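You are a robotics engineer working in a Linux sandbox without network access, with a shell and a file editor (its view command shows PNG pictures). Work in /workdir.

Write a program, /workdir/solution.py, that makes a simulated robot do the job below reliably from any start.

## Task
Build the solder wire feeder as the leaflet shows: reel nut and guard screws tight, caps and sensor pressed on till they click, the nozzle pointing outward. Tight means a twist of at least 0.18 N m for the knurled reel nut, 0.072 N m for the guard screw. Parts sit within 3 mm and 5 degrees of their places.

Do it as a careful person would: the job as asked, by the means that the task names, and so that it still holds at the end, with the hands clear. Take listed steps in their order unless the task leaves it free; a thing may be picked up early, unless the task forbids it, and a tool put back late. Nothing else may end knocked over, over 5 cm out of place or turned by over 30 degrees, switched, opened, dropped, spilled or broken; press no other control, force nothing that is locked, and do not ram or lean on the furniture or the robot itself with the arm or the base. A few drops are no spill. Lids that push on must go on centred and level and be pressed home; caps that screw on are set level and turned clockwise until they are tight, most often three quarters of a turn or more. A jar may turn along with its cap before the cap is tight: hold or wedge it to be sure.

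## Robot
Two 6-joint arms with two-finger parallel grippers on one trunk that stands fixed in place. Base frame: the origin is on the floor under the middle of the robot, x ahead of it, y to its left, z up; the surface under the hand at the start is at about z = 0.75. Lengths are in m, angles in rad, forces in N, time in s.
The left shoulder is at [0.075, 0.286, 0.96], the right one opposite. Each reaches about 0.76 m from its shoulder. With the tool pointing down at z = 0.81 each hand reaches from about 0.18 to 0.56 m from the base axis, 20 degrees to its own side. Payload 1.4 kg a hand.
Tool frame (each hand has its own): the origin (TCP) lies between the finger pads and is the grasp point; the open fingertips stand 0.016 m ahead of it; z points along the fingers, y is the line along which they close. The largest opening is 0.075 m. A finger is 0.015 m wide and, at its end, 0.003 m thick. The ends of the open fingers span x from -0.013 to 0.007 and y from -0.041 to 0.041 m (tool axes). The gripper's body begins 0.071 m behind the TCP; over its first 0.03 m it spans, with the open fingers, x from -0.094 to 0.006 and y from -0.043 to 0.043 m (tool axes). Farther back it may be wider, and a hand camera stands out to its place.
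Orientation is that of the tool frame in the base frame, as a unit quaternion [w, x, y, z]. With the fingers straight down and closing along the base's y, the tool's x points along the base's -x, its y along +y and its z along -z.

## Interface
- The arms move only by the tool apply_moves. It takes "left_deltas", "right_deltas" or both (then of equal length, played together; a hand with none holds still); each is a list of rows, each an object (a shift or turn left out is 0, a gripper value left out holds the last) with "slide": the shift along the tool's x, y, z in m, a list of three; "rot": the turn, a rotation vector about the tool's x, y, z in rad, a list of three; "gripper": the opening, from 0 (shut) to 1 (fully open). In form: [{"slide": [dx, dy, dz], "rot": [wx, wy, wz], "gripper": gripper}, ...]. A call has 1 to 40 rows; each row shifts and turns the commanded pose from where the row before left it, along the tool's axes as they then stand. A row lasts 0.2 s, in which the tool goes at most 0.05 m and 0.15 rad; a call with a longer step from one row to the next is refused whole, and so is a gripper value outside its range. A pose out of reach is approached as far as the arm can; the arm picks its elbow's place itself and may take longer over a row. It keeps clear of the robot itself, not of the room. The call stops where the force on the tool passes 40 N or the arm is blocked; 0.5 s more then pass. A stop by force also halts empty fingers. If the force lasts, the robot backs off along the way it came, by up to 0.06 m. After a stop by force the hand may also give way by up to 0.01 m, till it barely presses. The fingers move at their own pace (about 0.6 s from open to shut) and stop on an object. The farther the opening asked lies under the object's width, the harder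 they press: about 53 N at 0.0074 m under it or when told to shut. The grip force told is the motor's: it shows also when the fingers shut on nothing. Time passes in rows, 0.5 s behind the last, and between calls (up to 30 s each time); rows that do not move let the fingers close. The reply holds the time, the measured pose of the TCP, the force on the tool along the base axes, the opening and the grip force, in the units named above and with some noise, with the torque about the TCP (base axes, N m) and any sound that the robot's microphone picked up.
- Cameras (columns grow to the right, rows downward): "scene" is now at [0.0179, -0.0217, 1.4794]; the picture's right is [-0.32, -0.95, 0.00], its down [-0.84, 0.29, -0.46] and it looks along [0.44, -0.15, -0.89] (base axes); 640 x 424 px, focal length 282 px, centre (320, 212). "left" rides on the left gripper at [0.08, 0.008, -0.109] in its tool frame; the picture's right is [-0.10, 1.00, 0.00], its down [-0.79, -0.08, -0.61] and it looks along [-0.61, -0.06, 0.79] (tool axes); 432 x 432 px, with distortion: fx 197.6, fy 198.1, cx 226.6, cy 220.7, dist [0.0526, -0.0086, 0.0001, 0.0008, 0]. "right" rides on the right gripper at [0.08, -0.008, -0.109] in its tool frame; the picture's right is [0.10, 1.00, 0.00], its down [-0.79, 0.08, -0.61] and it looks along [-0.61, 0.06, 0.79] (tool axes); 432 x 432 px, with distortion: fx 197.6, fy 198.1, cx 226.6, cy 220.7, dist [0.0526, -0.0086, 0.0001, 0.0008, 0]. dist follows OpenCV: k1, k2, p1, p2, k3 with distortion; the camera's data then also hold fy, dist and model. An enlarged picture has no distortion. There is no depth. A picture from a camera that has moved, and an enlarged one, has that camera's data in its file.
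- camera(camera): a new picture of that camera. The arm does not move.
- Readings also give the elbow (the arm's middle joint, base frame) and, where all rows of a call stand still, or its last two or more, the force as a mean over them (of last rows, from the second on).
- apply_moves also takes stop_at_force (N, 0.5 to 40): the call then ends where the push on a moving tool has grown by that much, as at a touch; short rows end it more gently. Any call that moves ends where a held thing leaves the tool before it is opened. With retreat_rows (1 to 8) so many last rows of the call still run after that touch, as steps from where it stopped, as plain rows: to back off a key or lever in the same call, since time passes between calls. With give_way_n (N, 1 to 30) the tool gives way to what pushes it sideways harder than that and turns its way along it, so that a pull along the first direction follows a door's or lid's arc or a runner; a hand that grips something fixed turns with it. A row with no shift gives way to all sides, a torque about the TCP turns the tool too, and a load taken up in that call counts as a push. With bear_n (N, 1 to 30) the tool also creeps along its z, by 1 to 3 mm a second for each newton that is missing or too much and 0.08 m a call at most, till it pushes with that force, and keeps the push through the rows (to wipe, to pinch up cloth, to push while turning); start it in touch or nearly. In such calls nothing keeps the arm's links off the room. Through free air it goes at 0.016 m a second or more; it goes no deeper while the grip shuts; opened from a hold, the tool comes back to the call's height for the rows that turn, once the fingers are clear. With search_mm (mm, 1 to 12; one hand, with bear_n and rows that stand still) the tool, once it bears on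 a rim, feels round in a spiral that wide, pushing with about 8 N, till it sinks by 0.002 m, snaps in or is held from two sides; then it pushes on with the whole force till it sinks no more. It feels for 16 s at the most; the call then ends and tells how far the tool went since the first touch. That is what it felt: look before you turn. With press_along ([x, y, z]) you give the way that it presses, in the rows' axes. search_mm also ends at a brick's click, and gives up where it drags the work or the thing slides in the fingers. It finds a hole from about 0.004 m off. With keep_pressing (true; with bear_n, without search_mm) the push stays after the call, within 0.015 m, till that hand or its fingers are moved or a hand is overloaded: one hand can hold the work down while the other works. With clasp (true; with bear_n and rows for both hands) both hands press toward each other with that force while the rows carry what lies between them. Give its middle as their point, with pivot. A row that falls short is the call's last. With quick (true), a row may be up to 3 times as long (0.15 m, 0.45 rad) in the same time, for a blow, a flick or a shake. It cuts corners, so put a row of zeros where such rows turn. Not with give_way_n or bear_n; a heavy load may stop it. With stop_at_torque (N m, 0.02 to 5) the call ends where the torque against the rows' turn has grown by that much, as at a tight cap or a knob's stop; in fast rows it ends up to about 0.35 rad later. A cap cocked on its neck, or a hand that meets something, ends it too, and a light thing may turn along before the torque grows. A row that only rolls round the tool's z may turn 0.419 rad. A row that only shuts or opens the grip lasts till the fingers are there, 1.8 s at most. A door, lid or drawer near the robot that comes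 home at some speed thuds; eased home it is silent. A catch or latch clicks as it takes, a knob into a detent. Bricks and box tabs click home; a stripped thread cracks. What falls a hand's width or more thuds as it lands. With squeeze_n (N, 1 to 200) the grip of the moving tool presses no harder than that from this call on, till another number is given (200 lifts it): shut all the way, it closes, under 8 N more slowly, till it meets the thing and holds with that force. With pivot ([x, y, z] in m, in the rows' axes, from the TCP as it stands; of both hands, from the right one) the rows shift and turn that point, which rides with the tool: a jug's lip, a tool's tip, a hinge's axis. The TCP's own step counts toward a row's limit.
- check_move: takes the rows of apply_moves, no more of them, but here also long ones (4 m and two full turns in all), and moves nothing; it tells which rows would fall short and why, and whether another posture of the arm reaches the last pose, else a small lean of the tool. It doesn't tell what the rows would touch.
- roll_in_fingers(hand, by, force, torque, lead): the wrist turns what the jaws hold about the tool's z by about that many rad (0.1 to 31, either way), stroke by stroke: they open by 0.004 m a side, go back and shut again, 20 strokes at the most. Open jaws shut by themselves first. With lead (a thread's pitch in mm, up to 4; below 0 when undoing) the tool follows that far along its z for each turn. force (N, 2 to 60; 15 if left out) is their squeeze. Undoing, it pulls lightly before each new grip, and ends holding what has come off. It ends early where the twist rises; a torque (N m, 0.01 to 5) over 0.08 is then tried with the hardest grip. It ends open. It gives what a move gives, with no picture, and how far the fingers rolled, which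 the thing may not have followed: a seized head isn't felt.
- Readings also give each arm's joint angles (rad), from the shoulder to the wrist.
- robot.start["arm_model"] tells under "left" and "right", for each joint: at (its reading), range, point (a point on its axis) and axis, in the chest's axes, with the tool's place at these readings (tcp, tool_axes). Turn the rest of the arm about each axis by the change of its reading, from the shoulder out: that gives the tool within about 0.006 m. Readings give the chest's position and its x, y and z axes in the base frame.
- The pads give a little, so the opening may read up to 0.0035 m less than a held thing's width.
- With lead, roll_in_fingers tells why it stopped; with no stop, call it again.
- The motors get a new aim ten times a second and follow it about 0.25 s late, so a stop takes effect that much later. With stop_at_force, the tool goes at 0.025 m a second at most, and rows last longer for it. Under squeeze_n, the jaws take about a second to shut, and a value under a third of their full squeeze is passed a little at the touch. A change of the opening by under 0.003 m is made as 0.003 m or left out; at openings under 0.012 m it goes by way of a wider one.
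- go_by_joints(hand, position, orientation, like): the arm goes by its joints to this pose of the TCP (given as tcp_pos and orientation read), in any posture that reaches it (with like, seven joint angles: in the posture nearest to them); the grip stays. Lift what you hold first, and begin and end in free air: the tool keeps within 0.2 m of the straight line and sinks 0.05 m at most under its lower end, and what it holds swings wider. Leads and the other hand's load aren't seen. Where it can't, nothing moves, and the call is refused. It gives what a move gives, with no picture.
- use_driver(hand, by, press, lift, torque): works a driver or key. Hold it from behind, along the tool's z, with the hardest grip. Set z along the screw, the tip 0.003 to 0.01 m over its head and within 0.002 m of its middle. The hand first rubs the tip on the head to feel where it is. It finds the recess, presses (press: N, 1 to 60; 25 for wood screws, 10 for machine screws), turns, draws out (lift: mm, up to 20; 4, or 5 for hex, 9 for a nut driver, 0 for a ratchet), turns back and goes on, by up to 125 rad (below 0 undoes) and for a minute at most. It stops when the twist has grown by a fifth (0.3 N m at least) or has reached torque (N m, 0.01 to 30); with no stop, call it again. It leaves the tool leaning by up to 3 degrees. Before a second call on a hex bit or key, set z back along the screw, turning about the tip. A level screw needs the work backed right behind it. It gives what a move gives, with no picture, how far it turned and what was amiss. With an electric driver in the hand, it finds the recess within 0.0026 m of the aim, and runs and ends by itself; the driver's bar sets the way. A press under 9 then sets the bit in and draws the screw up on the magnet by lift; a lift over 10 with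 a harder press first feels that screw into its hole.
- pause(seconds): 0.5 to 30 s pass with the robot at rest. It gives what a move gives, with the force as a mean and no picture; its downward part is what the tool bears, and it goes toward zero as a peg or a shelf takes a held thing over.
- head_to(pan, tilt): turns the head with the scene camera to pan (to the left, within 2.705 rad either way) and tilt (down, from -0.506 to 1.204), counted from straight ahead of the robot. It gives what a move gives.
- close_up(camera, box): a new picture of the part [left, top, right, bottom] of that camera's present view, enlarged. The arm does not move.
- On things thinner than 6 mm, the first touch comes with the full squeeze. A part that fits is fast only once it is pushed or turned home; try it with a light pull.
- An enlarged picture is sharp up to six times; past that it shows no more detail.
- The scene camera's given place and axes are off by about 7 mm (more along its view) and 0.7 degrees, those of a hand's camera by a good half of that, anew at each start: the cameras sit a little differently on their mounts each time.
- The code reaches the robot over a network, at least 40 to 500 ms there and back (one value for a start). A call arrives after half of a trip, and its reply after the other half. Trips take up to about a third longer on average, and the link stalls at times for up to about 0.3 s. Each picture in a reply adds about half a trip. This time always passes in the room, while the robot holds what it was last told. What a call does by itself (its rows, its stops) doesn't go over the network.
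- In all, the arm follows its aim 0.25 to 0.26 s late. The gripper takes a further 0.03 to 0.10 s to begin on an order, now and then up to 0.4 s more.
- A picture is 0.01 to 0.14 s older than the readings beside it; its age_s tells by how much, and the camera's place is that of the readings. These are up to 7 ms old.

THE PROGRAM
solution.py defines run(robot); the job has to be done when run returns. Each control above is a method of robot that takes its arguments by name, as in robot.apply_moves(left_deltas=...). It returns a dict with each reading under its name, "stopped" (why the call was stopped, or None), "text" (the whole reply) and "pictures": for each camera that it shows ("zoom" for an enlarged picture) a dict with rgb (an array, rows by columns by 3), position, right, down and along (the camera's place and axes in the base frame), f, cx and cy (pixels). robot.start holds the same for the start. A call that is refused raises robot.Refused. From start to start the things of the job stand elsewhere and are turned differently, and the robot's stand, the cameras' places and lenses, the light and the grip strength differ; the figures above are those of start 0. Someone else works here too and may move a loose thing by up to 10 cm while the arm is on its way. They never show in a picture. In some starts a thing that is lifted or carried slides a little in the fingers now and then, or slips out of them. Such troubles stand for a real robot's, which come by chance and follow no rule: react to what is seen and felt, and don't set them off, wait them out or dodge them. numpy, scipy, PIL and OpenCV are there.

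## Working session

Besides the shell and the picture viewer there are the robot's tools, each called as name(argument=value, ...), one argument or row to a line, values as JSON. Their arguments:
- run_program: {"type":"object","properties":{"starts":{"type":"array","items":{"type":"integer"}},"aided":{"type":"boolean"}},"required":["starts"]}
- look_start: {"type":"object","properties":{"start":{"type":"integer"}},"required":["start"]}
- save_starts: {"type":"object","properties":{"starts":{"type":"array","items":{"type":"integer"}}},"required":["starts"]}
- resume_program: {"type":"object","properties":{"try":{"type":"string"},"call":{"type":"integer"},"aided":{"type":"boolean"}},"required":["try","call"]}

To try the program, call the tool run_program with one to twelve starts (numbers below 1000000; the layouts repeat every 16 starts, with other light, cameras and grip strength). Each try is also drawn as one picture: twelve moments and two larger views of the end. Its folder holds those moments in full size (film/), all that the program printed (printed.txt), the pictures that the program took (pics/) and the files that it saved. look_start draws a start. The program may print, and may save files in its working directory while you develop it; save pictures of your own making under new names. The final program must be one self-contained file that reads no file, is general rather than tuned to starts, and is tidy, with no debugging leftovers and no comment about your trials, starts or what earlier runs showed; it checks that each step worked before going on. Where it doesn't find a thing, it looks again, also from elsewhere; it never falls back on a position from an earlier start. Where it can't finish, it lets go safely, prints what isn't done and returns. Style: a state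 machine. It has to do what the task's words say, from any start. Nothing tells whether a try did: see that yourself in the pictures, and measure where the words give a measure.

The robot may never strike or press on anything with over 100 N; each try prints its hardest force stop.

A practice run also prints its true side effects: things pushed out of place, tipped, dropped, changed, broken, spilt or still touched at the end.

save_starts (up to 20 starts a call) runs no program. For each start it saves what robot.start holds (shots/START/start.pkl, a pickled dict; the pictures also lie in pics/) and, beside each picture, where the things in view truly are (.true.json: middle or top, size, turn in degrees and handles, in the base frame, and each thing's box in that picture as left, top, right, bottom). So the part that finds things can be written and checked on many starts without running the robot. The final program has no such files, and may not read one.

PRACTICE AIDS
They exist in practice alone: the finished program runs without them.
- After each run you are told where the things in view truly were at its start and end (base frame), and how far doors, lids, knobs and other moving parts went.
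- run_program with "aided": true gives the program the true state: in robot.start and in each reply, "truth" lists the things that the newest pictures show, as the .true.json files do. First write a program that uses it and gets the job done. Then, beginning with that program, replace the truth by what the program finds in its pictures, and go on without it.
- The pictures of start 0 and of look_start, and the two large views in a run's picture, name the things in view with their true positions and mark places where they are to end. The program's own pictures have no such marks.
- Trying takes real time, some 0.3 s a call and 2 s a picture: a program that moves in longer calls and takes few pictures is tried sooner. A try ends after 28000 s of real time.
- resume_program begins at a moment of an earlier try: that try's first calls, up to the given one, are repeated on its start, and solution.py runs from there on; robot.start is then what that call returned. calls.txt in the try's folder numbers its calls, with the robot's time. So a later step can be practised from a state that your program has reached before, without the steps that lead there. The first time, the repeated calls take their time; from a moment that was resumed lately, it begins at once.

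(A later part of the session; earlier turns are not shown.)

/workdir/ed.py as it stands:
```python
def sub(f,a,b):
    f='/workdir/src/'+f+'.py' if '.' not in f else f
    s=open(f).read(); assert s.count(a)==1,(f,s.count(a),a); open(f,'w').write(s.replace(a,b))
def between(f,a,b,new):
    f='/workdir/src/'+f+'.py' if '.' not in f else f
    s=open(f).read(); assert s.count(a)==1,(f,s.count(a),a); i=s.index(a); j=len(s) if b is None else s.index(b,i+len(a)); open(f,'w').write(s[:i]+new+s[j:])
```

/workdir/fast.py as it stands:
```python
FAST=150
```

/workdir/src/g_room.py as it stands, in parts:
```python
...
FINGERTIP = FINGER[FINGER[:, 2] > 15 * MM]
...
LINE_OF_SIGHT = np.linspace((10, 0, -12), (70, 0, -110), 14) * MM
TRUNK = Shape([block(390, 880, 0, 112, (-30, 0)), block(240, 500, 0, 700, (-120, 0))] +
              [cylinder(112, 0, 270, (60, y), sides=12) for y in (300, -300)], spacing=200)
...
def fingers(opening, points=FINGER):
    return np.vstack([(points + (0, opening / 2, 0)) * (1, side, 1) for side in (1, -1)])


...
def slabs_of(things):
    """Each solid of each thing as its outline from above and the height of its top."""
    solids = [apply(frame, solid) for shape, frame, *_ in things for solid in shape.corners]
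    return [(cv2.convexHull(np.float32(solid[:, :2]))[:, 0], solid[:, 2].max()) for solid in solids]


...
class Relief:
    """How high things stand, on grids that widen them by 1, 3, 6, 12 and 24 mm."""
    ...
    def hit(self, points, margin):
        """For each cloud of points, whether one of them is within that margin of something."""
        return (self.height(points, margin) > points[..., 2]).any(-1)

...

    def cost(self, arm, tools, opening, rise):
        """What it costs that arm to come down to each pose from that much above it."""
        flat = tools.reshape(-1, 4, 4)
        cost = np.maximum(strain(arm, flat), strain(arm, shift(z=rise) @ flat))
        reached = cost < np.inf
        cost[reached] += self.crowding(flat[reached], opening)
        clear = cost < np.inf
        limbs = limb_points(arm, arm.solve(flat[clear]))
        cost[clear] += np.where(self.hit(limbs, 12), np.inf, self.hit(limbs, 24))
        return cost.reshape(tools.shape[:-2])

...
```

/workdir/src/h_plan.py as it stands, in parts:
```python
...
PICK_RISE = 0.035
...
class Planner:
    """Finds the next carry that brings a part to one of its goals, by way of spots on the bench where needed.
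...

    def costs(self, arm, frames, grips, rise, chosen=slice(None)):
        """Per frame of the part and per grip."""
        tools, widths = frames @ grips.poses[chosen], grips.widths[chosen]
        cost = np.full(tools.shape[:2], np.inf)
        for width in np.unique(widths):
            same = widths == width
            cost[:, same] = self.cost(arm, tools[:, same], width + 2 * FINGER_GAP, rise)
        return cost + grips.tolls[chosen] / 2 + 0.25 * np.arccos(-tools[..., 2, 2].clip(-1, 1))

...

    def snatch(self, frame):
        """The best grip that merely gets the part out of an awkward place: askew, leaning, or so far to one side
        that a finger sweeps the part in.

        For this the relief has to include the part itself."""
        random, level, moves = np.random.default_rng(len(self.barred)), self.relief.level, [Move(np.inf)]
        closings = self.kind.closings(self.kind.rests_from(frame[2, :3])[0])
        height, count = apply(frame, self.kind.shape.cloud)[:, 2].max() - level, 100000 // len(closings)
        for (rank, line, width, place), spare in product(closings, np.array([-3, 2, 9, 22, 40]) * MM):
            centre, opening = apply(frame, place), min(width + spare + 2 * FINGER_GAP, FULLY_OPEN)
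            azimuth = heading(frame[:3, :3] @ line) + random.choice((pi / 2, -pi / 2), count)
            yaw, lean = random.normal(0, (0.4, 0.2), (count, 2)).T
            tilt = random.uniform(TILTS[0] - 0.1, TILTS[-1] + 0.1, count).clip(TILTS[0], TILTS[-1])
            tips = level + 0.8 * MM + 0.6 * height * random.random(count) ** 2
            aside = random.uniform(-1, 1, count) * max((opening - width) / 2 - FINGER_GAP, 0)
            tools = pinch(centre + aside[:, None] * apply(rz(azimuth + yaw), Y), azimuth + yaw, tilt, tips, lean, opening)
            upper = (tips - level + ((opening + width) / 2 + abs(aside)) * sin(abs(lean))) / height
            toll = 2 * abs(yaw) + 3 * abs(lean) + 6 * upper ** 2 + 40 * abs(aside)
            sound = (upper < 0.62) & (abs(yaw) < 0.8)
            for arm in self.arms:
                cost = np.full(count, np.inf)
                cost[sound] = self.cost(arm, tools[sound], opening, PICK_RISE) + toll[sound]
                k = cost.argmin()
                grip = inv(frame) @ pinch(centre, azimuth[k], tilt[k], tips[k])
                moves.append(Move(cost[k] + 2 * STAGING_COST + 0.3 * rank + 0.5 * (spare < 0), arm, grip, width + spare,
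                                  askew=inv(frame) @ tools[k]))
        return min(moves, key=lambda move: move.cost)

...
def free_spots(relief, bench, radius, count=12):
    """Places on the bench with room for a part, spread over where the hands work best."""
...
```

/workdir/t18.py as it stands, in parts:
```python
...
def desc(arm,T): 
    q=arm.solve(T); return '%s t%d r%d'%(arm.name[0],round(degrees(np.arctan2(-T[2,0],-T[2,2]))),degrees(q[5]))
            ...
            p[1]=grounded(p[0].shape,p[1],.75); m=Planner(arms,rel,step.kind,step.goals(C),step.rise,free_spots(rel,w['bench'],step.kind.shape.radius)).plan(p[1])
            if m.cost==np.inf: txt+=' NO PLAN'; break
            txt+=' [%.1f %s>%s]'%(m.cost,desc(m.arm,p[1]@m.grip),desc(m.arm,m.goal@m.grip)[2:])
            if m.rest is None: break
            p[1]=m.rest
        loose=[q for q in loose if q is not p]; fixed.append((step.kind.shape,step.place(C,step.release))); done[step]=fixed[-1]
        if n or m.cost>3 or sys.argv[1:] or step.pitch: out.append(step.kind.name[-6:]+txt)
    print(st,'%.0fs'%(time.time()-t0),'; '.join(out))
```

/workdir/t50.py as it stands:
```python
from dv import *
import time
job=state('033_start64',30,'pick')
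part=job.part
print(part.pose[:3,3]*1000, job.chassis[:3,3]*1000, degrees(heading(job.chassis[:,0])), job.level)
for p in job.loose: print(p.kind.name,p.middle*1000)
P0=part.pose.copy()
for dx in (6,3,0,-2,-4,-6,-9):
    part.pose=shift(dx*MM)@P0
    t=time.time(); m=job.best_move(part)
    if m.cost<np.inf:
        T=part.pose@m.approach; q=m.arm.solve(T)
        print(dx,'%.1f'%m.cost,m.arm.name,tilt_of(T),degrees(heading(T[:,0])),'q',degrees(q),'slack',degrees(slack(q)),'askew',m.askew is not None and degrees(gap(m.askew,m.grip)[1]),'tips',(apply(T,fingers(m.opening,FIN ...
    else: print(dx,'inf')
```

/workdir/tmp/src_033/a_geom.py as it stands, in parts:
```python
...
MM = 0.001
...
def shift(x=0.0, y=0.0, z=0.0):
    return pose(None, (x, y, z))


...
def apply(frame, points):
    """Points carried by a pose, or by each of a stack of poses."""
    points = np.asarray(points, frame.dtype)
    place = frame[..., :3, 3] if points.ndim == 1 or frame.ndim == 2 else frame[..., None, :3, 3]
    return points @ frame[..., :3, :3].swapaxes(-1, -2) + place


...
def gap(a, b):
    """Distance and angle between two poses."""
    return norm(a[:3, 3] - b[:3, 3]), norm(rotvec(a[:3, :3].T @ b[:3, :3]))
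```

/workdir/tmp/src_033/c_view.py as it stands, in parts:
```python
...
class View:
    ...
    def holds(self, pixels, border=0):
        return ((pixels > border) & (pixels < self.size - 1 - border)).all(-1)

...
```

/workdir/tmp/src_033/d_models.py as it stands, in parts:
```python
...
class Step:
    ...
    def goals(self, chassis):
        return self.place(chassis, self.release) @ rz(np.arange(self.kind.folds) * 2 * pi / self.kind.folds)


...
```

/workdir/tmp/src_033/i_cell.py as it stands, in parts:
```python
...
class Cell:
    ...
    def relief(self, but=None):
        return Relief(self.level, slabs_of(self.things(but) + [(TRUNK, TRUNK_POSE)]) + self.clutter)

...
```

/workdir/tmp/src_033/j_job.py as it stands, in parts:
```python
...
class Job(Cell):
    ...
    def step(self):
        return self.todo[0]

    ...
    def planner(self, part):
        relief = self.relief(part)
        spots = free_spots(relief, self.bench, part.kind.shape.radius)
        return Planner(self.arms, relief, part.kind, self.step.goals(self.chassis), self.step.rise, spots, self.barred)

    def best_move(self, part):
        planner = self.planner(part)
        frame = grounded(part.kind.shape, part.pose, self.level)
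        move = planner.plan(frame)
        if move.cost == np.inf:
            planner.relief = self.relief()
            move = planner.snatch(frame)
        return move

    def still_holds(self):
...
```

```bash
cd /workdir; export OMP_NUM_THREADS=1; sed -i 's/block(390, 880, 0, 112, (-30, 0))/block(390, 880, 0, 118, (-30, 0))/' src/g_room.py; python t50.py | tail -7 | cut -c1-60; cat > tmp/e1.py <<'E'
from ed import *
sub('t18.py',"            if m.cost==np.inf: txt+=' NO PLAN'; break\n","""            if m.cost==np.inf:
                spots=free_spots(rel,w['bench'],step.kind.shape.radius)
                rel=Relief(.75,slabs_of(fixed+[(k.shape,T) for k,T in loose])+w['clutter']); m=Planner(arms,rel,step.kind,step.goals(C),step.rise,spots).snatch(p[1])
                if m.cost==np.inf: txt+=' NO PLAN'; break
                txt+=' SNATCH %.1f %s open+%.0f off%.0f askew%.0f'%(m.cost,desc(m.arm,p[1]@m.askew),(m.width-min(h[1] for h in step.kind.holds[:1]))*1000,gap(m.askew,m.grip)[0]*1000,degrees(gap(m.askew,m.grip)[1])); p[1]=shift(*(spots[0]-p[1][:3,3]))@p[1]; continue
""")
E
PYTHONPATH=. python tmp/e1.py; time python t18.py
```

```text
6 0.9 right -10 -135.0007122224535 q [ 37.6  22.7 136.2  31.
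3 1.9 right -10 -135.0007122224535 q [ 38.   22.4 136.8  31.
0 3.7 right 0 164.99999943280955 q [ 26.6  10.8 150.3  19.1 
-2 2.9 right -10 -150.00138518203852 q [ 34.3  21.8 137.8  3
-4 1.9 right -10 -150.00138518203852 q [ 34.6  21.6 138.2  3
-6 1.9 right -10 -150.00138518203852 q [ 34.9  21.4 138.6  3
-9 2.9 right -10 -150.00138518203852 q [ 35.3  21.  139.2  3
32 4s roller [3.6 r t0 r43>t0 r55]; sensor [6.8 l t28 r-27>t28 r80] [3.7 l t-30 r54>t47 r-57] [0.1 r t0 r52>t0 r50];  screw [2.0 r t-30 r105>t49 r66];  screw [2.8 r t-20 r-24>t59 r-86]; turn r200 t0; turn r200 t0; el nut [0.4 r t0 r-87>t0 r-20]; turn r200 t0
33 4s sensor [6.9 l t0 r59>t0 r-63] [4.1 l t-30 r-48>t47 r-8] [0.3 r t0 r-78>t0 r-61]; nozzle [4.7 r t35 r28>t35 r-40] [0.3 r t10 r47>t10 r-53];  screw [2.1 r t-10 r-79>t69 r17];  screw [1.2 r t-30 r45>t49 r-41]; turn r200 t10; turn r200 t0; reel [4.4 l t44 r0>t44 r12] [1.1 r t28 r-6>t28 r0]; el nut [0.1 r t0 r-74>t0 r-68]; turn r200 t0
34 4s sensor [6.7 l t10 r-64>t10 r70] [3.9 l t-30 r51>t47 r-62] [0.2 r t0 r56>t0 r22]; nozzle [3.1 l t10 r71>t10 r5] [0.3 r t10 r88>t10 r-78];  screw [2.2 r t40 r-32>t-39 r-73];  screw [2.6 l t-10 r-52>t69 r22]; turn r200 t0; turn r200 t0; el nut [1.5 l t28 r87>t28 r65]; turn r200 t0
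35 7s roller SNATCH 7.8 r t18 r-62 open+2 off3 askew7 [0.5 r t0 r-40>t0 r-65]; sensor [4.5 l t40 r96>t-30 r54] [0.6 r t0 r-64>t0 r-59]; nozzle [3.7 l t0 r-92>t0 r-52] [0.9 r t20 r-18>t20 r18];  screw [2.3 l t-10 r-66>t69 r-6];  screw [2.7 r t-10 r38>t69 r-22]; turn r200 t0; turn r200 t10; el nut [0.0 r t0 r-45>t0 r-55]; turn r200 t0
36 6s sensor [4.0 l t-30 r-61>t47 r-54] [0.1 r t0 r53>t0 r14];  screw SNATCH 5.8 r t22 r1 open+40 off1 askew5 [2.8 l t-10 r-107>t69 r0];  screw [4.2 r t10 r-70>t10 r-10] [1.2 r t-30 r-80>t49 r34]; turn r200 t0; turn r200 t0; el nut [0.3 r t0 r-84>t0 r-75]; turn r200 t0
37 3s sensor [6.9 r t-10 r-54>t-10 r-58] [4.0 r t40 r-77>t-30 r70] [0.2 r t10 r1>t10 r86];  screw [2.5 r t40 r25>t-39 r-91];  screw [1.4 r t-10 r-84>t69 r21]; turn r155 t20; turn r200 t0; el nut [0.0 r t0 r-73>t0 r-54]; turn r200 t0
38 5s sensor [4.5 r t44 r-21>t-30 r-76] [0.8 r t28 r-5>t28 r-28];  screw [3.9 r t20 r-23>t20 r60] [1.1 r t-30 r39>t49 r-4];  screw SNATCH 9.1 r t44 r-16 open+16 off5 askew39 [1.8 r t0 r-8>t79 r-16]; turn r140 t28; turn r200 t0; el nut [2.1 r t35 r-81>t35 r-48]; turn r120 t40
39 4s roller [3.2 r t44 r-4>t44 r-3]; sensor [5.2 l t-30 r101>t47 r11] [0.5 r t20 r-28>t20 r-26];  guide [5.2 l t44 r15>t44 r3]; nozzle SNATCH 8.6 r t44 r45 open+9 off6 askew14 [0.4 l t10 r2>t10 r4];  screw [2.2 r t40 r-24>t-39 r-90];  screw [2.2 r t40 r47>t-39 r76]; turn r180 t10; turn r200 t0; el nut [5.1 l t44 r5>t44 r10] [1.9 r t35 r4>t35 r-64]; turn r135 t35
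40 4s sensor [7.0 l t0 r33>t0 r-74] [4.2 l t-30 r73>t47 r-35] [0.6 l t20 r53>t20 r-12];  screw [4.9 r t20 r-8>t20 r-21] [1.4 r t-30 r-96>t49 r-18]; guard screw MISSING; turn r115 t44; guard screw MISSING; el nut [1.6 l t28 r-87>t28 r70]; turn r200 t0
41 4s sensor [4.0 r t44 r76>t-30 r57] [0.3 r t0 r-8>t0 r103]; nozzle [7.7 l t35 r-8>t35 r-35] [4.4 r t28 r-60>t28 r14]; guard [3.6 r t0 r-62>t0 r64] [1.1 r t28 r-23>t28 r12];  screw [1.1 r t-30 r-54>t49 r-1];  screw [2.6 r t35 r27>t-44 r-102]; turn r100 t35; turn r115 t44; el nut [2.8 l t0 r50>t0 r84] [0.1 r t0 r-71>t0 r-78]; turn r200 t0
42 4s sensor [6.7 l t0 r-51>t0 r69] [3.9 l t-30 r54>t47 r100] [0.1 r t0 r-79>t0 r75]; nozzle [3.3 l t10 r-48>t10 r24] [0.6 r t20 r65>t20 r-6];  screw [4.0 r t20 r-41>t20 r-63] [1.1 r t-30 r-38>t49 r-23];  screw [2.7 r t0 r63>t79 r9]; turn r200 t10; turn r200 t10; el nut [0.5 r t0 r-93>t0 r-62]; turn r200 t0
43 4s sensor [6.6 l t-10 r12>t-10 r-1] [3.8 l t-30 r0>t47 r-81] [0.1 r t0 r75>t0 r-55]; nozzle [2.7 l t10 r5>t10 r-7] [0.0 r t0 r-64>t0 r16];  screw [4.8 r t20 r12>t-59 r58]; guard screw MISSING; turn r200 t0; guard screw MISSING; el nut [3.4 l t35 r45>t35 r43]; turn r200 t0
44 3s sensor [5.0 l t40 r-82>t-30 r-97] [0.0 r t0 r-64>t0 r-77];  screw [1.3 r t-30 r-92>t49 r-75];  screw [1.7 r t-30 r-92>t49 r75]; turn r200 t0; turn r200 t0; el nut [0.1 r t0 r-37>t0 r-78]; turn r200 t0
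45 3s sensor [4.1 l t-30 r-55>t47 r-79] [0.1 r t0 r-93>t0 r27];  screw [4.3 r t0 r41>t0 r17] [1.5 r t-30 r76>t49 r-85];  screw [4.2 l t0 r35>t0 r-63] [1.5 r t-30 r-95>t49 r-63]; turn r200 t0; turn r200 t0; el nut [0.8 r t20 r-1>t20 r-22]; turn r200 t0
46 5s sensor [4.8 l t40 r-49>t-30 r-69] [0.6 r t-10 r-77>t-10 r103]; nozzle [3.5 l t35 r38>t35 r-43];  screw SNATCH 9.2 r t31 r3 open+2 off3 askew41 [1.2 r t-30 r-76>t49 r0];  screw [4.8 r t0 r88>t0 r-79] [1.2 r t-30 r66>t49 r-22]; turn r200 t10; turn r200 t0; reel [4.2 l t28 r-12>t28 r18] [1.3 r t35 r-7>t35 r4]; collar [4.4 l t0 r29>t0 r76] [1.5 r t35 r-52>t35 r4]; el nut [2.7 r t40 r-11>t40 r-38]; turn r105 t44
47 5s sensor [5.2 l t40 r-42>t-30 r-57] [0.6 l t20 r9>t20 r37];  screw SNATCH 6.3 r t25 r-35 open+22 off1 askew16 [1.9 r t-10 r-16>t69 r-34];  screw [2.9 r t44 r35>t-35 r-109]; turn r200 t0; turn r200 t10; el nut [0.5 l t10 r-14>t10 r17]; turn l200 t10
real	1m10.803s
user	1m10.411s
sys	0m0.364s
```

```bash
cd /workdir; export OMP_NUM_THREADS=1; cat > tmp/e1.py <<'E'
from ed import *
f='h_plan'
sub(f,'def snatch(self, frame):','def snatch(self, frame, whole):')
sub(f,'For this the relief has to include the part itself.','whole is the relief with the part itself in it.')
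sub(f,'''            sound = (upper < 0.62) & (abs(yaw) < 0.8)
            for arm in self.arms:
                cost = np.full(count, np.inf)
                cost[sound] = self.cost(arm, tools[sound], opening, PICK_RISE) + toll[sound]
''','''            sound = (upper < 0.62) & (abs(yaw) < 0.8)
            for closing in np.arange(width, opening, 5 * MM):
                sound[sound] = ~self.relief.hit(apply(tools[sound], fingers(closing, FINGERTIP)), 1)
            for arm in self.arms:
                cost = toll + np.where(sound, self.bar(arm, tools), np.inf)
                cost[sound] += whole.cost(arm, tools[sound], opening, PICK_RISE)
''')
between(f,'    def cost(self, arm, tools, opening, rise):','    def costs(','''    def bar(self, arm, tools):
        """What each pose costs for being like one that has gone wrong."""
        return sum(1.5 * (norm(tools[..., :3, 3] - tool[:3, 3], axis=-1) < 0.02) * (norm(tools - tool, axis=(-2, -1)) < 0.5)
                   for other, tool in self.barred if other is arm)

    def cost(self, arm, tools, opening, rise):
        return self.relief.cost(arm, tools, opening, rise) + self.bar(arm, tools)

''')
sub('j_job','''        if move.cost == np.inf:
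            planner.relief = self.relief()
            move = planner.snatch(frame)
        return move
''','''        return move if move.cost < np.inf else planner.snatch(frame, self.relief())
''')
sub('t18.py',"rel=Relief(.75,slabs_of(fixed+[(k.shape,T) for k,T in loose])+w['clutter']); m=Planner(arms,rel,step.kind,step.goals(C),step.rise,spots).snatch(p[1])","m=Planner(arms,rel,step.kind,step.goals(C),step.rise,spots).snatch(p[1],Relief(.75,slabs_of(fixed+[(k.shape,T) for k,T in loose])+w['clutter']))")
E
PYTHONPATH=. python tmp/e1.py; time python t18.py 35 36 38 39 46 47 | tr ';' '\n' | grep "SNATCH\|NO PLAN"
```

```text
35 6s roller SNATCH 7.8 r t18 r-62 open+2 off3 askew7 [0.5 r t0 r-40>t0 r-65]
  screw SNATCH 5.8 r t22 r1 open+40 off1 askew5 [2.8 l t-10 r-107>t69 r0]
  screw SNATCH 9.1 r t44 r-16 open+16 off5 askew39 [1.8 r t0 r-8>t79 r-16]
 nozzle SNATCH 8.6 r t44 r45 open+9 off6 askew14 [0.4 l t10 r2>t10 r4]
  screw SNATCH 9.2 r t31 r3 open+2 off3 askew41 [1.2 r t-30 r-76>t49 r0]
  screw SNATCH 6.3 r t25 r-35 open+22 off1 askew16 [1.9 r t-10 r-16>t69 r-34]
real	0m32.546s
user	0m32.164s
sys	0m0.376s
```

```bash
cd /workdir; export OMP_NUM_THREADS=1; sed -i 's/0.3 \* rank + 0.5 \* (spare < 0), arm/0.3 * rank + (12 * spare if spare > 0 else 0.5), arm/' src/h_plan.py; grep -n "12 \* spare" -A1 src/h_plan.py; python t18.py 36 47 | tr ';' '\n' | grep "SNATCH\|NO PLAN"; python build.py dev fast.py
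```

```text
178:                moves.append(Move(cost[k] + 2 * STAGING_COST + 0.3 * rank + (12 * spare if spare > 0 else 0.5), arm, grip, width + spare,
179-                                  askew=inv(frame) @ tools[k]))
  screw SNATCH 6.1 r t18 r1 open+9 off1 askew5 [2.8 l t-10 r-107>t69 r0]
  screw SNATCH 6.4 r t24 r-34 open+9 off1 askew17 [1.9 r t-10 r-16>t69 r-34]
2458 lines
```

run_program(
  starts=[80,70,71,72],
  aided=true,
)

```text
start 80: the program ran to its end; ended at 4031 s after 1460 calls; force stops 0; side effects: none; picture: runs/036_start80/film.png
truly, at the start (base frame, m): feeder chassis middle [0.345, -0.157, 0.806], turned 57.0 degrees; brake disc middle [0.265, 0.023, 0.754], turned 34.0 degrees; solder wire reel middle [0.506, -0.242, 0.768], turned 106.0 degrees; reel collar middle [0.51, -0.09, 0.755], turned -80.0 degrees; drive roller middle [0.202, -0.263, 0.756], turned 149.0 degrees; pinch roller middle [0.199, -0.191, 0.756], turned 81.0 degrees; inlet guide middle [0.296, 0.139, 0.764], turned -72.0 degrees; outlet nozzle middle [0.316, 0.088, 0.764], turned 99.0 degrees; roller guard middle [0.359, -0.509, 0.754], turned -161.0 degrees; knurled reel nut middle [0.421, 0.032, 0.757], turned 78.0 degrees; roller cap middle [0.277, -0.313, 0.755], turned 87.0 degrees; roller cap middle [0.362, -0.398, 0.755], turned 100.0 degrees; wire sensor middle [0.507, 0.018, 0.758], turned 120.0 degrees; guard screw middle [0.338, -0.341, 0.753], turned 145.0 degrees; electric cross screwdriver middle [0.514, -0.37, 0.909], turned -90.0 degrees; way bar (green end pushed in: it drives in; red: o middle [0.509, -0.37, 0.858], slid to 0.005 (shut -0.005, open 0.005)
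truly, at the end (base frame, m): feeder chassis middle [0.345, -0.157, 0.806], turned 57.0 degrees; brake disc middle [0.304, -0.221, 0.802], turned -43.0 degrees; solder wire reel middle [0.303, -0.221, 0.824], turned 149.0 degrees; reel collar middle [0.303, -0.222, 0.847], turned 173.0 degrees; drive roller middle [0.36, -0.112, 0.806], turned -3.0 degrees; pinch roller middle [0.38, -0.125, 0.806], turned 19.0 degrees; inlet guide middle [0.35, -0.149, 0.802], turned -123.0 degrees; outlet nozzle middle [0.397, -0.077, 0.802], turned 57.0 degrees; roller guard middle [0.37, -0.119, 0.83], turned -123.0 degrees; knurled reel nut middle [0.304, -0.221, 0.866], turned 2.0 degrees; roller cap middle [0.359, -0.112, 0.817], turned 129.0 degrees; wire sensor middle [0.332, -0.178, 0.807], turned 57.0 degrees; guard screw middle [0.339, -0.099, 0.834], turned 39.0 degrees; cross screwdriver middle [0.515, -0.453, 0.851], turned -90.0 degrees; electric cross screwdriver middle [0.514, -0.37, 0.909], turned -90.0 degrees; way bar (green end pushed in: it drives in; red: o middle [0.509, -0.37, 0.858], slid to 0.005 (shut -0.005, open 0.005)
truly, parts that move: way bar (green end pushed in: it drives in; red: o slides from -5 (shut) to 5 (open) mm: 5 at the start, 5 to 5 on the way, 5 at the end; electric cross screwdriver shaft turns from 0 (shut) to 360 (open) degrees: -0 at the start, -0 to -0 on the way, -0 at the end
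[] left 0 calls 1460 sim 4031s real 5359s

start 70: the program ran to its end; ended at 1207 s after 542 calls; force stops 0; side effects: none; picture: runs/036_start70/film.png
truly, at the start (base frame, m): feeder chassis middle [0.56, -0.227, 0.806], turned 125.0 degrees; brake disc middle [0.554, 0.08, 0.754], turned -107.0 degrees; solder wire reel middle [0.44, 0.046, 0.768], turned 127.0 degrees; reel collar middle [0.467, 0.122, 0.755], turned 167.0 degrees; drive roller middle [0.373, -0.179, 0.756], turned 31.0 degrees; pinch roller middle [0.327, -0.286, 0.756], turned -45.0 degrees; inlet guide middle [0.624, -0.033, 0.764], turned 176.0 degrees; outlet nozzle middle [0.667, 0.111, 0.764], turned 169.0 degrees; roller guard middle [0.4, -0.537, 0.754], turned 140.0 degrees; knurled reel nut middle [0.356, -0.115, 0.757], turned -168.0 degrees; roller cap middle [0.412, -0.365, 0.755], turned -82.0 degrees; roller cap middle [0.405, -0.309, 0.755], turned 14.0 degrees; wire sensor middle [0.412, -0.062, 0.758], turned 57.0 degrees; guard screw middle [0.469, -0.487, 0.753], turned 119.0 degrees; electric cross screwdriver middle [0.614, -0.42, 0.909], turned -90.0 degrees; cross screwdriver middle [0.615, -0.503, 0.851], turned -90.0 degrees
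truly, at the end (base frame, m): feeder chassis middle [0.56, -0.227, 0.806], turned 125.0 degrees; brake disc middle [0.603, -0.289, 0.802], turned -163.0 degrees; solder wire reel middle [0.603, -0.289, 0.824], turned 86.0 degrees; reel collar middle [0.603, -0.289, 0.847], turned 127.0 degrees; drive roller middle [0.524, -0.196, 0.806], turned 65.0 degrees; pinch roller middle [0.544, -0.182, 0.806], turned 50.0 degrees; inlet guide middle [0.554, -0.218, 0.802], turned 125.0 degrees; outlet nozzle middle [0.506, -0.149, 0.802], turned 125.0 degrees; roller guard middle [0.534, -0.189, 0.83], turned 125.0 degrees; knurled reel nut middle [0.603, -0.289, 0.866], turned -71.0 degrees; roller cap middle [0.544, -0.182, 0.817], turned 3.0 degrees; roller cap middle [0.524, -0.196, 0.817], turned 46.0 degrees; wire sensor middle [0.574, -0.247, 0.807], turned 125.0 degrees; guard screw middle [0.563, -0.169, 0.834], turned -76.0 degrees
truly, parts that move: way bar (green end pushed in: it drives in; red: o slides from -5 (shut) to 5 (open) mm: 5 at the start, 5 to 5 on the way, 5 at the end
["the guard screw can't be picked up"] left 0 calls 542 sim 1207s real 2003s

start 71: the program ran to its end; ended at 1273 s after 527 calls; force stops 0; side effects: none; picture: runs/036_start71/film.png
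truly, at the start (base frame, m): feeder chassis middle [0.484, -0.067, 0.806], turned 143.0 degrees; brake disc middle [0.399, 0.215, 0.754], turned 147.0 degrees; solder wire reel middle [0.548, 0.122, 0.768], turned -58.0 degrees; reel collar middle [0.535, 0.268, 0.755], turned 63.0 degrees; drive roller middle [0.472, -0.354, 0.756], turned -90.0 degrees; pinch roller middle [0.599, -0.347, 0.756], turned -114.0 degrees; inlet guide middle [0.643, 0.015, 0.764], turned 171.0 degrees; outlet nozzle middle [0.664, -0.036, 0.764], turned 156.0 degrees; roller guard middle [0.551, -0.525, 0.754], turned 90.0 degrees; knurled reel nut middle [0.657, 0.069, 0.757], turned -7.0 degrees; roller cap middle [0.488, -0.272, 0.755], turned -101.0 degrees; roller cap middle [0.428, -0.222, 0.755], turned -150.0 degrees; wire sensor middle [0.422, 0.127, 0.758], turned -87.0 degrees; guard screw middle [0.471, -0.222, 0.753], turned 22.0 degrees; guard screw middle [0.527, -0.354, 0.753], turned -72.0 degrees; cross screwdriver middle [0.665, -0.403, 0.851], turned -90.0 degrees
truly, at the end (base frame, m): feeder chassis middle [0.485, -0.067, 0.806], turned 143.0 degrees; brake disc middle [0.546, -0.112, 0.802], turned 108.0 degrees; solder wire reel middle [0.545, -0.112, 0.824], turned -66.0 degrees; reel collar middle [0.546, -0.113, 0.847], turned 20.0 degrees; drive roller middle [0.441, -0.049, 0.806], turned -37.0 degrees; pinch roller middle [0.455, -0.029, 0.806], turned -77.0 degrees; inlet guide middle [0.477, -0.06, 0.802], turned 143.0 degrees; outlet nozzle middle [0.408, -0.009, 0.802], turned 143.0 degrees; roller guard middle [0.448, -0.039, 0.83], turned 143.0 degrees; knurled reel nut middle [0.545, -0.112, 0.865], turned -25.0 degrees; roller cap middle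 [0.44, -0.049, 0.817], turned -34.0 degrees; roller cap middle [0.455, -0.029, 0.817], turned -113.0 degrees; wire sensor middle [0.504, -0.081, 0.807], turned 143.0 degrees; guard screw middle [0.426, -0.068, 0.834], turned -47.0 degrees; guard screw middle [0.469, -0.01, 0.834], turned 127.0 degrees
truly, parts that move: way bar (green end pushed in: it drives in; red: o slides from -5 (shut) to 5 (open) mm: 5 at the start, 5 to 5 on the way, 5 at the end; electric cross screwdriver shaft turns from 0 (shut) to 360 (open) degrees: -0 at the start, -0 to -0 on the way, -0 at the end
[] left 0 calls 527 sim 1273s real 2157s

start 72: the program ran to its end; ended at 1471 s after 781 calls; force stops 0; side effects: none; picture: runs/036_start72/film.png
truly, at the start (base frame, m): feeder chassis middle [0.48, 0.001, 0.806], turned 39.0 degrees; brake disc middle [0.414, 0.378, 0.754], turned 136.0 degrees; solder wire reel middle [0.229, 0.201, 0.768], turned -116.0 degrees; reel collar middle [0.304, 0.058, 0.755], turned 15.0 degrees; drive roller middle [0.382, 0.21, 0.756], turned 19.0 degrees; pinch roller middle [0.374, 0.088, 0.756], turned -179.0 degrees; inlet guide middle [0.288, 0.247, 0.764], turned 69.0 degrees; outlet nozzle middle [0.497, 0.206, 0.764], turned 28.0 degrees; roller guard middle [0.502, -0.197, 0.754], turned -134.0 degrees; knurled reel nut middle [0.301, 0.311, 0.757], turned -37.0 degrees; roller cap middle [0.609, -0.175, 0.755], turned 49.0 degrees; roller cap middle [0.576, -0.144, 0.755], turned -93.0 degrees; wire sensor middle [0.321, 0.353, 0.758], turned 50.0 degrees; feeder leaflet middle [0.633, 0.395, 0.883], turned -47.0 degrees
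truly, at the end (base frame, m): feeder chassis middle [0.481, 0.001, 0.806], turned 39.0 degrees; brake disc middle [0.422, -0.047, 0.802], turned 130.0 degrees; solder wire reel middle [0.422, -0.048, 0.824], turned -165.0 degrees; reel collar middle [0.422, -0.048, 0.847], turned 176.0 degrees; drive roller middle [0.508, 0.039, 0.806], turned -81.0 degrees; pinch roller middle [0.524, 0.02, 0.806], turned -126.0 degrees; inlet guide middle [0.488, 0.007, 0.802], turned 39.0 degrees; outlet nozzle middle [0.555, 0.061, 0.802], turned 39.0 degrees; roller guard middle [0.516, 0.029, 0.83], turned -141.0 degrees; knurled reel nut middle [0.422, -0.047, 0.866], turned 74.0 degrees; roller cap middle [0.509, 0.039, 0.817], turned 138.0 degrees; roller cap middle [0.524, 0.02, 0.817], turned -113.0 degrees; wire sensor middle [0.462, -0.014, 0.807], turned -141.0 degrees
truly, parts that move: way bar (green end pushed in: it drives in; red: o slides from -5 (shut) to 5 (open) mm: 5 at the start, 5 to 5 on the way, 5 at the end; electric cross screwdriver shaft turns from 0 (shut) to 360 (open) degrees: -0 at the start, -0 to -0 on the way, -0 at the end
[] left 0 calls 781 sim 1471s real 2524s
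```

```bash
cd /workdir; python lg.py 036_start80 | cut -c1-900
```

```text
 SURVEY@6 S
29 55s pinch roller 3.7 r0>0 lying0.01@32 lying0.04@32 DOUBT@32 SURVEY@32 S
43 102s pinch roller 4.9 r0>0 lying0.03@45 lying0.04@45 DOUBT@45 SURVEY@45 ['pinch roller'] S ['pinch roller'] S ['pinch roller'] S ['pinch roller'] S ['pinch roller'] S ['pinch roller'] S ['pinch roller'] S ['pinch roller'] S ['pinch roller'] S ['pinch roller'] S ['pinch roller'] S lying0.29@80 lying0.35@80 ['pinch roller'] S ['pinch roller'] S ['pinch roller'] S lying0.00@88 ['pinch roller'] S ['pinch roller'] S ['pinch roller'] S ['pinch roller'] S ['pinch roller'] S ['pinch roller'] S ['pinch roller'] S ['pinch roller'] S ['pinch roller'] S ['pinch roller'] S ['pinch roller'] S ['pinch roller'] S ['pinch roller'] S lying0.12@115 lying0.02@115 ['pinch roller'] S ['pinch roller'] S ['pinch roller'] S lying0.00@122 lying0.01@122 ['pinch roller'] S ['pinch roller'] S ['pinch roller'] S ['pinch roller'] S ['pinch roller'] S ['pinch roller'] S ['pinch roller'] S lying0.01@140 lying0.04@140
1012 3029s pinch roller 4.4 r-10>-10 e[-0.4 -0.5 1] I
1032 3063s drive roller 1.4 r-30>-30
1034 3069s drive roller 2.1 r-20>-20 e[-0.3 0.1 1] I
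1057 3114s roller cap 0.2 r10>10 e[1.2 -0.2 -0.8] I snap18
1079 3161s roller cap 0.5 r0>0 e[0.7 0.3 -0.5] I snap18
1102 3206s sensor 6.8 l28>28 stage [424.5 180.5]
1120 3250s sensor 3.7 l-30>47 stage [330 -0]
1139 3290s sensor 0.0 r0>0 e[-0.7 -0.1 -0.3] I snap18
1164 3337s inlet guide 1.2 r10>10 e[0.4 -0.3 -0.8] I
1185 3379s nozzle 0.5 r0>0 e[1 -0.2 -2.4] I
1204 3414s guard 0.3 r0>0 e[0.1 -0.1 -0.3] I
1225 3462s guard screw 1.7 r-10>69 lying0.34@1232 P[0.7 0.1 -0.4] REPLAN@1241 e[-0.5 0.2 0.7] I d2.5 TRUE [-0.1 0.2 5] tilt 0 yaw 0
1259 3534s guard screw 4.2 r10>10 stage [321.4 -37.7] lying0.54@1266 lying0.39@1266
1278 3582s guard screw 1.5 r-30>49 P[3.2 0.3 -4.5] REPLAN@1294 e[0.5 0.2 0.3] I d-0.1 P[0.2 0 0.5] e[0.2 0 0.8] I d0.1 P[0.1 0 -0.2] e[0.1 0 1] I d3.6 d3.9 TRUE [-0.1 -0.2 5] tilt 0 yaw -6
1339 3705s FASTEN right 200 0 (1 strokes 200)
1350 3756s FASTEN right 200 0 (1 strokes 200)
1360 3788s brake disc 0.2 r0>0 e[-0.3 -0.2 -0.1] I
1383 3830s reel 0.2 r0>0 e[-0.9 -0.8 0.9] I
1402 3871s collar 0.6 r0>0 e[2 0.4 0.8] I
1424 3918s reel nut 0.3 r0>0 e[1.1 -0.2 0.5] I pull24.1 TRUE [0 -0.5 6.5] tilt 0 yaw -5
1450 3981s FASTEN right 200 0 (1 strokes 199) The feeder is built.
```

```bash
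cd /workdir; for s in 70 71 72; do python lg.py 036_start$s | cut -c1-700; done
```

```text
 SURVEY@6 NOCHASSIS@18 S
32 64s pinch roller 3.0 r40>40 e[0.4 0 0.1] I
53 136s drive roller 0.2 r10>10 e[0.3 -0.7 0.7] I
76 179s roller cap 0.3 r10>10 e[1 -0.2 -1.5] I snap18
100 222s roller cap 0.5 r20>20 e[0.4 -0.6 0] I snap18
124 268s sensor 4.9 l-30>47 stage [400 -170]
143 320s sensor 0.5 r20>20 e[-0.4 0.3 0.6] I e[-0.5 -0.7 0.2] I e[-0.9 -0.1 0] I snap18
183 400s inlet guide 4.4 l40>40
186 416s inlet guide 5.4 l44>44 REPLAN@196 e[1.3 0.7 -1.8] I seat0.70/-0.9
207 462s nozzle 7.8 r44>0 SNATCH 14 SET_ASIDE@217
224 514s nozzle 0.2 r10>10 e[0.3 0.3 0.1] I
240 545s guard 0.6 r20>20 e[0.1 -0.2 -0.2] I
264 599s guard screw 2.2 r40>-39 P[2.7 -0.3 2.9] REPLAN@280 e[-0.3 0 0.3] I d0.7 P[1.6 -0.1 0.8] REPLAN@295 e[0.1 -0.3 0.7] I d1.6 d4.2 TRUE [0.3 -0.5 5] tilt 0 yaw -4
314 712s guard screw 2.2 r40>-39 lying0.42@316 P[-0.2 0.1 -1.1] REPLAN@333 e[-1.8 -0.8 0.8] I d3.2 TRUE [-0.3 -0.3 5] tilt 0 yaw 5
349 796s FASTEN right 200 10 (3 strokes 319)
371 874s FASTEN right 200 0 (1 strokes 200)
382 912s brake disc 2.2 r35>35 e[0 -0.8 -1.4] I
405 958s reel 2.6 r40>40 e[1.3 -0.4 -1.9] I
427 1008s collar 2.9 l44>44 REPLAN@440 e[-0.2 0.4 0.8] I e[-0.5 -0.6 0.5] I REPLAN@457 e[0.4 0.4 0] I
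467 1109s reel nut 4.8 l44>44 stage [420 110]
485 1150s reel nut 1.6 r28>28 e[1.1 -0.4 -0.2] I pull13.9 TRUE [1 -0.2 6.5] tilt 0 yaw 5
513 1214s FASTEN right 140 28 (2 strokes 278) The feeder is built.
 SURVEY@6 ['guard screw'] S ['guard screw'] S lying0.58@36 lying0.35@36 S
36 97s pinch roller 0.8 l28>28 e[0.7 0.3 -0.6] I
61 133s drive roller 0.6 l20>20
63 138s drive roller 0.6 l20>20 e[-0.4 -0.2 0.3] I
87 176s roller cap 1.7 r35>35 e[-0.5 0.2 1] I snap18
115 222s roller cap 2.4 r40>40 e[-0.2 0.2 -0.4] I e[0.1 0.1 -0.6] I e[0.6 -0.1 -1.8] I e[0.9 -0.3 -1.4] I e[1.5 0.3 -1.9] I e[1 -0.2 -2.2] I e[1.5 -0.5 -1.9] I SET_ASIDE@204
213 380s roller cap 0.6 l20>20 e[0.4 0 -1.1] I snap23
238 423s sensor 7.0 l0>0 stage [368.4 47.1]
254 456s sensor 4.2 l-30>47 stage [450 290]
272 495s sensor 0.5 l20>20 e[-0.7 0.2 0.7] I e[-0.2 0.6 0.8] I e[-0.5 0.3 0.5] I snap18
311 555s inlet guide 1.5 l20>20 e[0.3 -0.4 -0.6] I seat0.69/0.3
330 588s nozzle 1.9 l28>28 REPLAN@341 SET_ASIDE@341
348 625s nozzle 1.9 l28>28 REPLAN@358 SET_ASIDE@358
365 655s nozzle 1.9 l28>28 REPLAN@375 SET_ASIDE@375
382 684s nozzle 1.9 l28>28 REPLAN@393 SET_ASIDE@393
400 715s nozzle 1.9 l28>28 REPLAN@410 SET_ASIDE@410
417 748s nozzle 1.9 l28>28 REPLAN@426 SET_ASIDE@426
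433 778s nozzle 1.9 l28>28 lying0.00@435 lying0.13@435 lying0.54@435 lying0.48@435 lying0.32@435 lying0.51@435 e[0.3 0.2 -1.6] I REPLAN@450 e[0.6 0.5 -1.1] I
462 832s guard 1.5 r28>28 e[0.3 -0.6 -0.6] I seat0.71/-0.6
486 875s guard screw 4.5 r20>20 stage [336.1 3.2] held0.50@501
506 916s guard screw 1.2 l-30>49 lying0.47@509 lying0.48@515 lying0.26@515 P[-1.2 1.2 -2.2] e[-1 0.7 1.1] I d3.1 TRUE [0.5 -0.4 5] tilt 0 yaw -6
540 972s guard screw 6.3 l44>0 SNATCH 18 lying0.57@548 lying0.18@548 SET_ASIDE@552 {stopped in row 3 (left hand): the held thing left the tool@553} SET_ASIDE@553 LOST@553 SURVEY@553 S
564 1009s guard screw 4.7 l20>20 stage [431.4 307.7]
586 1055s guard screw 1.2 l-30>49 lying0.57@593 lying0.38@593 P[2.4 2.1 -3.6] e[-0.5 0.6 0.3] I d3.5 TRUE [0 0.1 5] tilt 0 yaw -7
618 1102s FASTEN left 120 44 (2 strokes 239)
632 1153s FASTEN left 200 10 (1 strokes 199)
645 1187s brake disc 0.7 l20>20 e[1.2 -0.7 -0.3] I
670 1228s reel 1.0 l-20>-20 lying0.00@672 lying0.00@672 DOUBT@672 SURVEY@672 S
683 1239s reel 0.7 r0>0 e[-1.5 1 1.6] I
704 1286s collar 0.7 r0>0 e[0.4 0.6 0.3] I e[0.9 1 0.1] I e[0.4 1.6 0.3] I
745 1365s reel nut 1.3 l28>28 e[0.1 -1.2 1.4] I pull15.7 TRUE [-0.1 -0.2 6.5] tilt 0 yaw 7
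769 1422s FASTEN right 200 0 (1 strokes 199) The feeder is built.Traceback (most recent call last):
  File "/workdir/lg.py", line 34, in <module>
    elif w[0] in('lying','held') and float(re.search(r' (\d\.\d\d)',r).group(1))<.6: out+=' %s%s@%s'%(w[0],re.search(r' (\d\.\d\d)',r).group(1),c)
                                           ^^^^^^^^^^^^^^^^^^^^^^^^^^^^^^^^^
AttributeError: 'NoneType' object has no attribute 'group'
```

```bash
cd /workdir; sed -i "s/float(re.search(r' (\\\\d\\\\.\\\\d\\\\d)',r).group(1))<.6: out+=' %s%s@%s'%(w\[0\],re.search(r' (\\\\d\\\\.\\\\d\\\\d)',r).group(1),c)/float(re.search(r' (-?\\\\d\\\\.\\\\d\\\\d)',r).group(1))<.6: out+=' %s%s@%s'%(w[0],re.search(r' (-?\\\\d\\\\.\\\\d\\\\d)',r).group(1),c)/" lg.py; grep -n "lying" lg.py; python lg.py 036_start70 | cut -c1-500
```

```text
34:        elif w[0] in('lying','held') and float(re.search(r' (-?\d\.\d\d)',r).group(1))<.6: out+=' %s%s@%s'%(w[0],re.search(r' (-?\d\.\d\d)',r).group(1),c)
 SURVEY@6 S
29 47s pinch roller 0.6 r20>20 e[-0.6 0.1 1] I
53 119s drive roller 0.4 r10>10 e[0 0 0.5] I
78 159s roller cap 0.5 r20>20 e[0.4 -0.8 -0.8] I snap18
103 202s roller cap 0.4 r10>10 e[0.7 0.2 -0.8] I snap18
128 244s sensor 4.3 r44>-30 stage [360 -20] SET_ASIDE@140
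147 288s sensor 4.3 r44>-30 stage [360 -20]
163 318s sensor 0.6 r20>20 e[0.5 0.3 -0.1] I snap18 seat0.74/-0.1
184 355s inlet guide 2.7 r40>40 REPLAN@195 e[1.2 -0.1 -1.5] I e[0.1 0.3 -1.5] I seat0.72/-0.5
213 408s nozzle 3.0 l44>44 e[1 0.4 -1.6] I
236 454s guard 0.5 r10>10 e[1 0.6 -1.4] I
261 507s guard screw 3.9 r20>20 stage [368.6 -402.3]
281 549s guard screw 1.1 r-30>49 lying0.28@288 P[1.4 0.1 -2.9] e[-0.5 -0.7 0.6] I d3.0 TRUE [-0.2 0.3 5] tilt 0 yaw 7
312 599s guard screw 9.6 r44>0 SNATCH 43 lying0.24@314 lying0.11@314 DOUBT@314 SURVEY@314 ['guard screw'] S lying0.36@327 S
327 640s guard screw 9.0 r-24>0 SNATCH 16 lying0.31@329 lying0.20@329 DOUBT@329 SURVEY@329 ['guard screw'] S lying0.34@342 lying0.06@342 lying0.06@342 lying0.20@342 S
342 670s guard screw 9.1 r44>0 SNATCH 43 lying0.19@344 lying0.07@344 DOUBT@344 SURVEY@344 ['guard screw'] S lying0.39@357 lying0.02@357 lying-0.00@357 lying-0.00@357 lying-0.00@357 lying0.26@357 lying0.12@357 S
357 701s guard screw 10.0 r44>0 SNATCH 19 lying0.48@359 lying0.47@359 lying0.40@364 lying0.14@364 MISS@364
367 726s guard screw 10.3 r42>0 SNATCH 14 lying0.53@369 lying0.25@369
369 734s guard screw 8.7 r44>0 SNATCH 35 lying0.25@371
371 744s guard screw 8.0 r44>0 SNATCH 31 lying0.49@373 lying0.19@373
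373 752s guard screw 8.2 r44>0 SNATCH 28 lying0.55@375 lying0.25@375
375 760s guard screw 9.1 r44>0 SNATCH 38 lying0.19@377 lying0.08@377 DOUBT@377 SURVEY@377 ['guard screw'] S lying0.36@390 lying0.29@390 lying0.12@390 S
390 792s guard screw 10.4 r44>0 SNATCH 29 lying0.48@392 lying0.20@392
392 803s guard screw 8.1 r44>0 SNATCH 29 lying0.56@394 lying0.25@394 lying0.21@399 lying0.11@399 MISS@399
402 825s guard screw 9.4 r43>0 SNATCH 27 lying0.55@404 lying0.24@404
404 832s guard screw 10.2 r43>0 SNATCH 16 lying0.40@406 lying0.23@406
406 839s guard screw 9.9 r-28>0 SNATCH 10 lying0.58@408 lying0.37@408
408 850s guard screw 10.0 r44>0 SNATCH 13 lying0.48@410 lying0.25@410
410 860s guard screw 9.8 r-30>0 SNATCH 10 lying0.51@412 lying0.35@412
412 872s guard screw 10.4 r44>0 SNATCH 14 lying0.50@414 lying0.26@414
414 882s guard screw 9.6 r-29>0 SNATCH 7
416 892s guard screw 10.0 r44>0 SNATCH 13 lying0.42@418 lying0.23@418
418 901s guard screw 9.8 r-25>0 SNATCH 8 lying0.49@420 lying0.47@420
420 911s guard screw 10.4 r44>0 SNATCH 14 TROUBLE the guard screw can't be picked up GIVE_UP@420
420 911s FASTEN right 140 35 (2 strokes 279)
435 969s brake disc 2.1 r44>44 e[1.5 -0.2 -1.3] I
455 1006s reel 1.3 r35>35 e[0.9 -1 0.8] I
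475 1047s collar 2.0 r35>35 e[1.4 -0.2 -0.9] I
500 1096s reel nut 2.2 r35>35 e[-0.4 0.2 -0.3] I pull12.3 TRUE [0.5 0.3 6.5] tilt 0 yaw -3
526 1153s FASTEN right 120 44 (2 strokes 238) The feeder is built.
```

```bash
cd /workdir; export OMP_NUM_THREADS=1; cat t31.py; python lg.py 036_start70 312 420 | grep "PICK\|touch\|settle" | cut -c1-150; python t31.py 036_start70:314,327,329,344,359,364,369,394,399,408,412,420
```

```text
from dv import *
ims=[]
for a in sys.argv[1:]:
    r,tags=a.split(':'); S=shots(r)
    for s in S:
        if any(int(t.split('-')[0])<=s['tag']<=int(t.split('-')[-1]) for t in tags.split(',')): ims.append(draw(s['view'],[(s['shape'],s['pose'])],others=s['others'],text='%s %d %s %.2f'%(r[-2:],s['tag'],s['name'],s['q'])))
n=len(ims); sheet(ims,min(n,3) if n<7 else 4 if n<13 else 6,scale=1 if n<7 else .85 if n<13 else .7)
312 PICK guard screw [563.9 -455.9 752.5] cost 9.6 right tilt 44>0 SNATCH 43
327 PICK guard screw [563.3 -458.7 750.7] cost 9.0 right tilt -24>0 SNATCH 16
342 PICK guard screw [562.1 -459.4 750.7] cost 9.1 right tilt 44>0 SNATCH 43
357 PICK guard screw [562.3 -458.8 750.7] cost 10.0 right tilt 44>0 SNATCH 19
362 touch -0.7mm -1.7mm [-5.2 0.3 4.6]
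367 PICK guard screw [564.7 -457.8 749.9] cost 10.3 right tilt 42>0 SNATCH 14
369 PICK guard screw [574 -440.5 751.7] cost 8.7 right tilt 44>0 SNATCH 35
371 PICK guard screw [562.1 -461.2 751.7] cost 8.0 right tilt 44>0 SNATCH 31
373 PICK guard screw [574.2 -444.3 751.7] cost 8.2 right tilt 44>0 SNATCH 28
375 PICK guard screw [561.7 -461.8 751.7] cost 9.1 right tilt 44>0 SNATCH 38
390 PICK guard screw [562.4 -459.1 750.7] cost 10.4 right tilt 44>0 SNATCH 29
392 PICK guard screw [574.3 -444.5 751.7] cost 8.1 right tilt 44>0 SNATCH 29
397 touch -0.5mm -1.5mm [-3 -0.7 6.7]
402 PICK guard screw [575.9 -444.1 750.2] cost 9.4 right tilt 43>0 SNATCH 27
404 PICK guard screw [562.3 -459.9 751.7] cost 10.2 right tilt 43>0 SNATCH 16
406 PICK guard screw [574.2 -438.6 751.7] cost 9.9 right tilt -28>0 SNATCH 10
408 PICK guard screw [564.5 -459.5 751.7] cost 10.0 right tilt 44>0 SNATCH 13
410 PICK guard screw [574.2 -439.8 751.7] cost 9.8 right tilt -30>0 SNATCH 10
412 PICK guard screw [564.5 -458 751.7] cost 10.4 right tilt 44>0 SNATCH 14
414 PICK guard screw [574.6 -439.6 751.7] cost 9.6 right tilt -29>0 SNATCH 7
416 PICK guard screw [563.8 -458 751.7] cost 10.0 right tilt 44>0 SNATCH 13
418 PICK guard screw [574.6 -439.1 751.7] cost 9.8 right tilt -25>0 SNATCH 8
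420 PICK guard screw [567.4 -459.1 751.7] cost 10.4 right tilt 44>0 SNATCH 14
```

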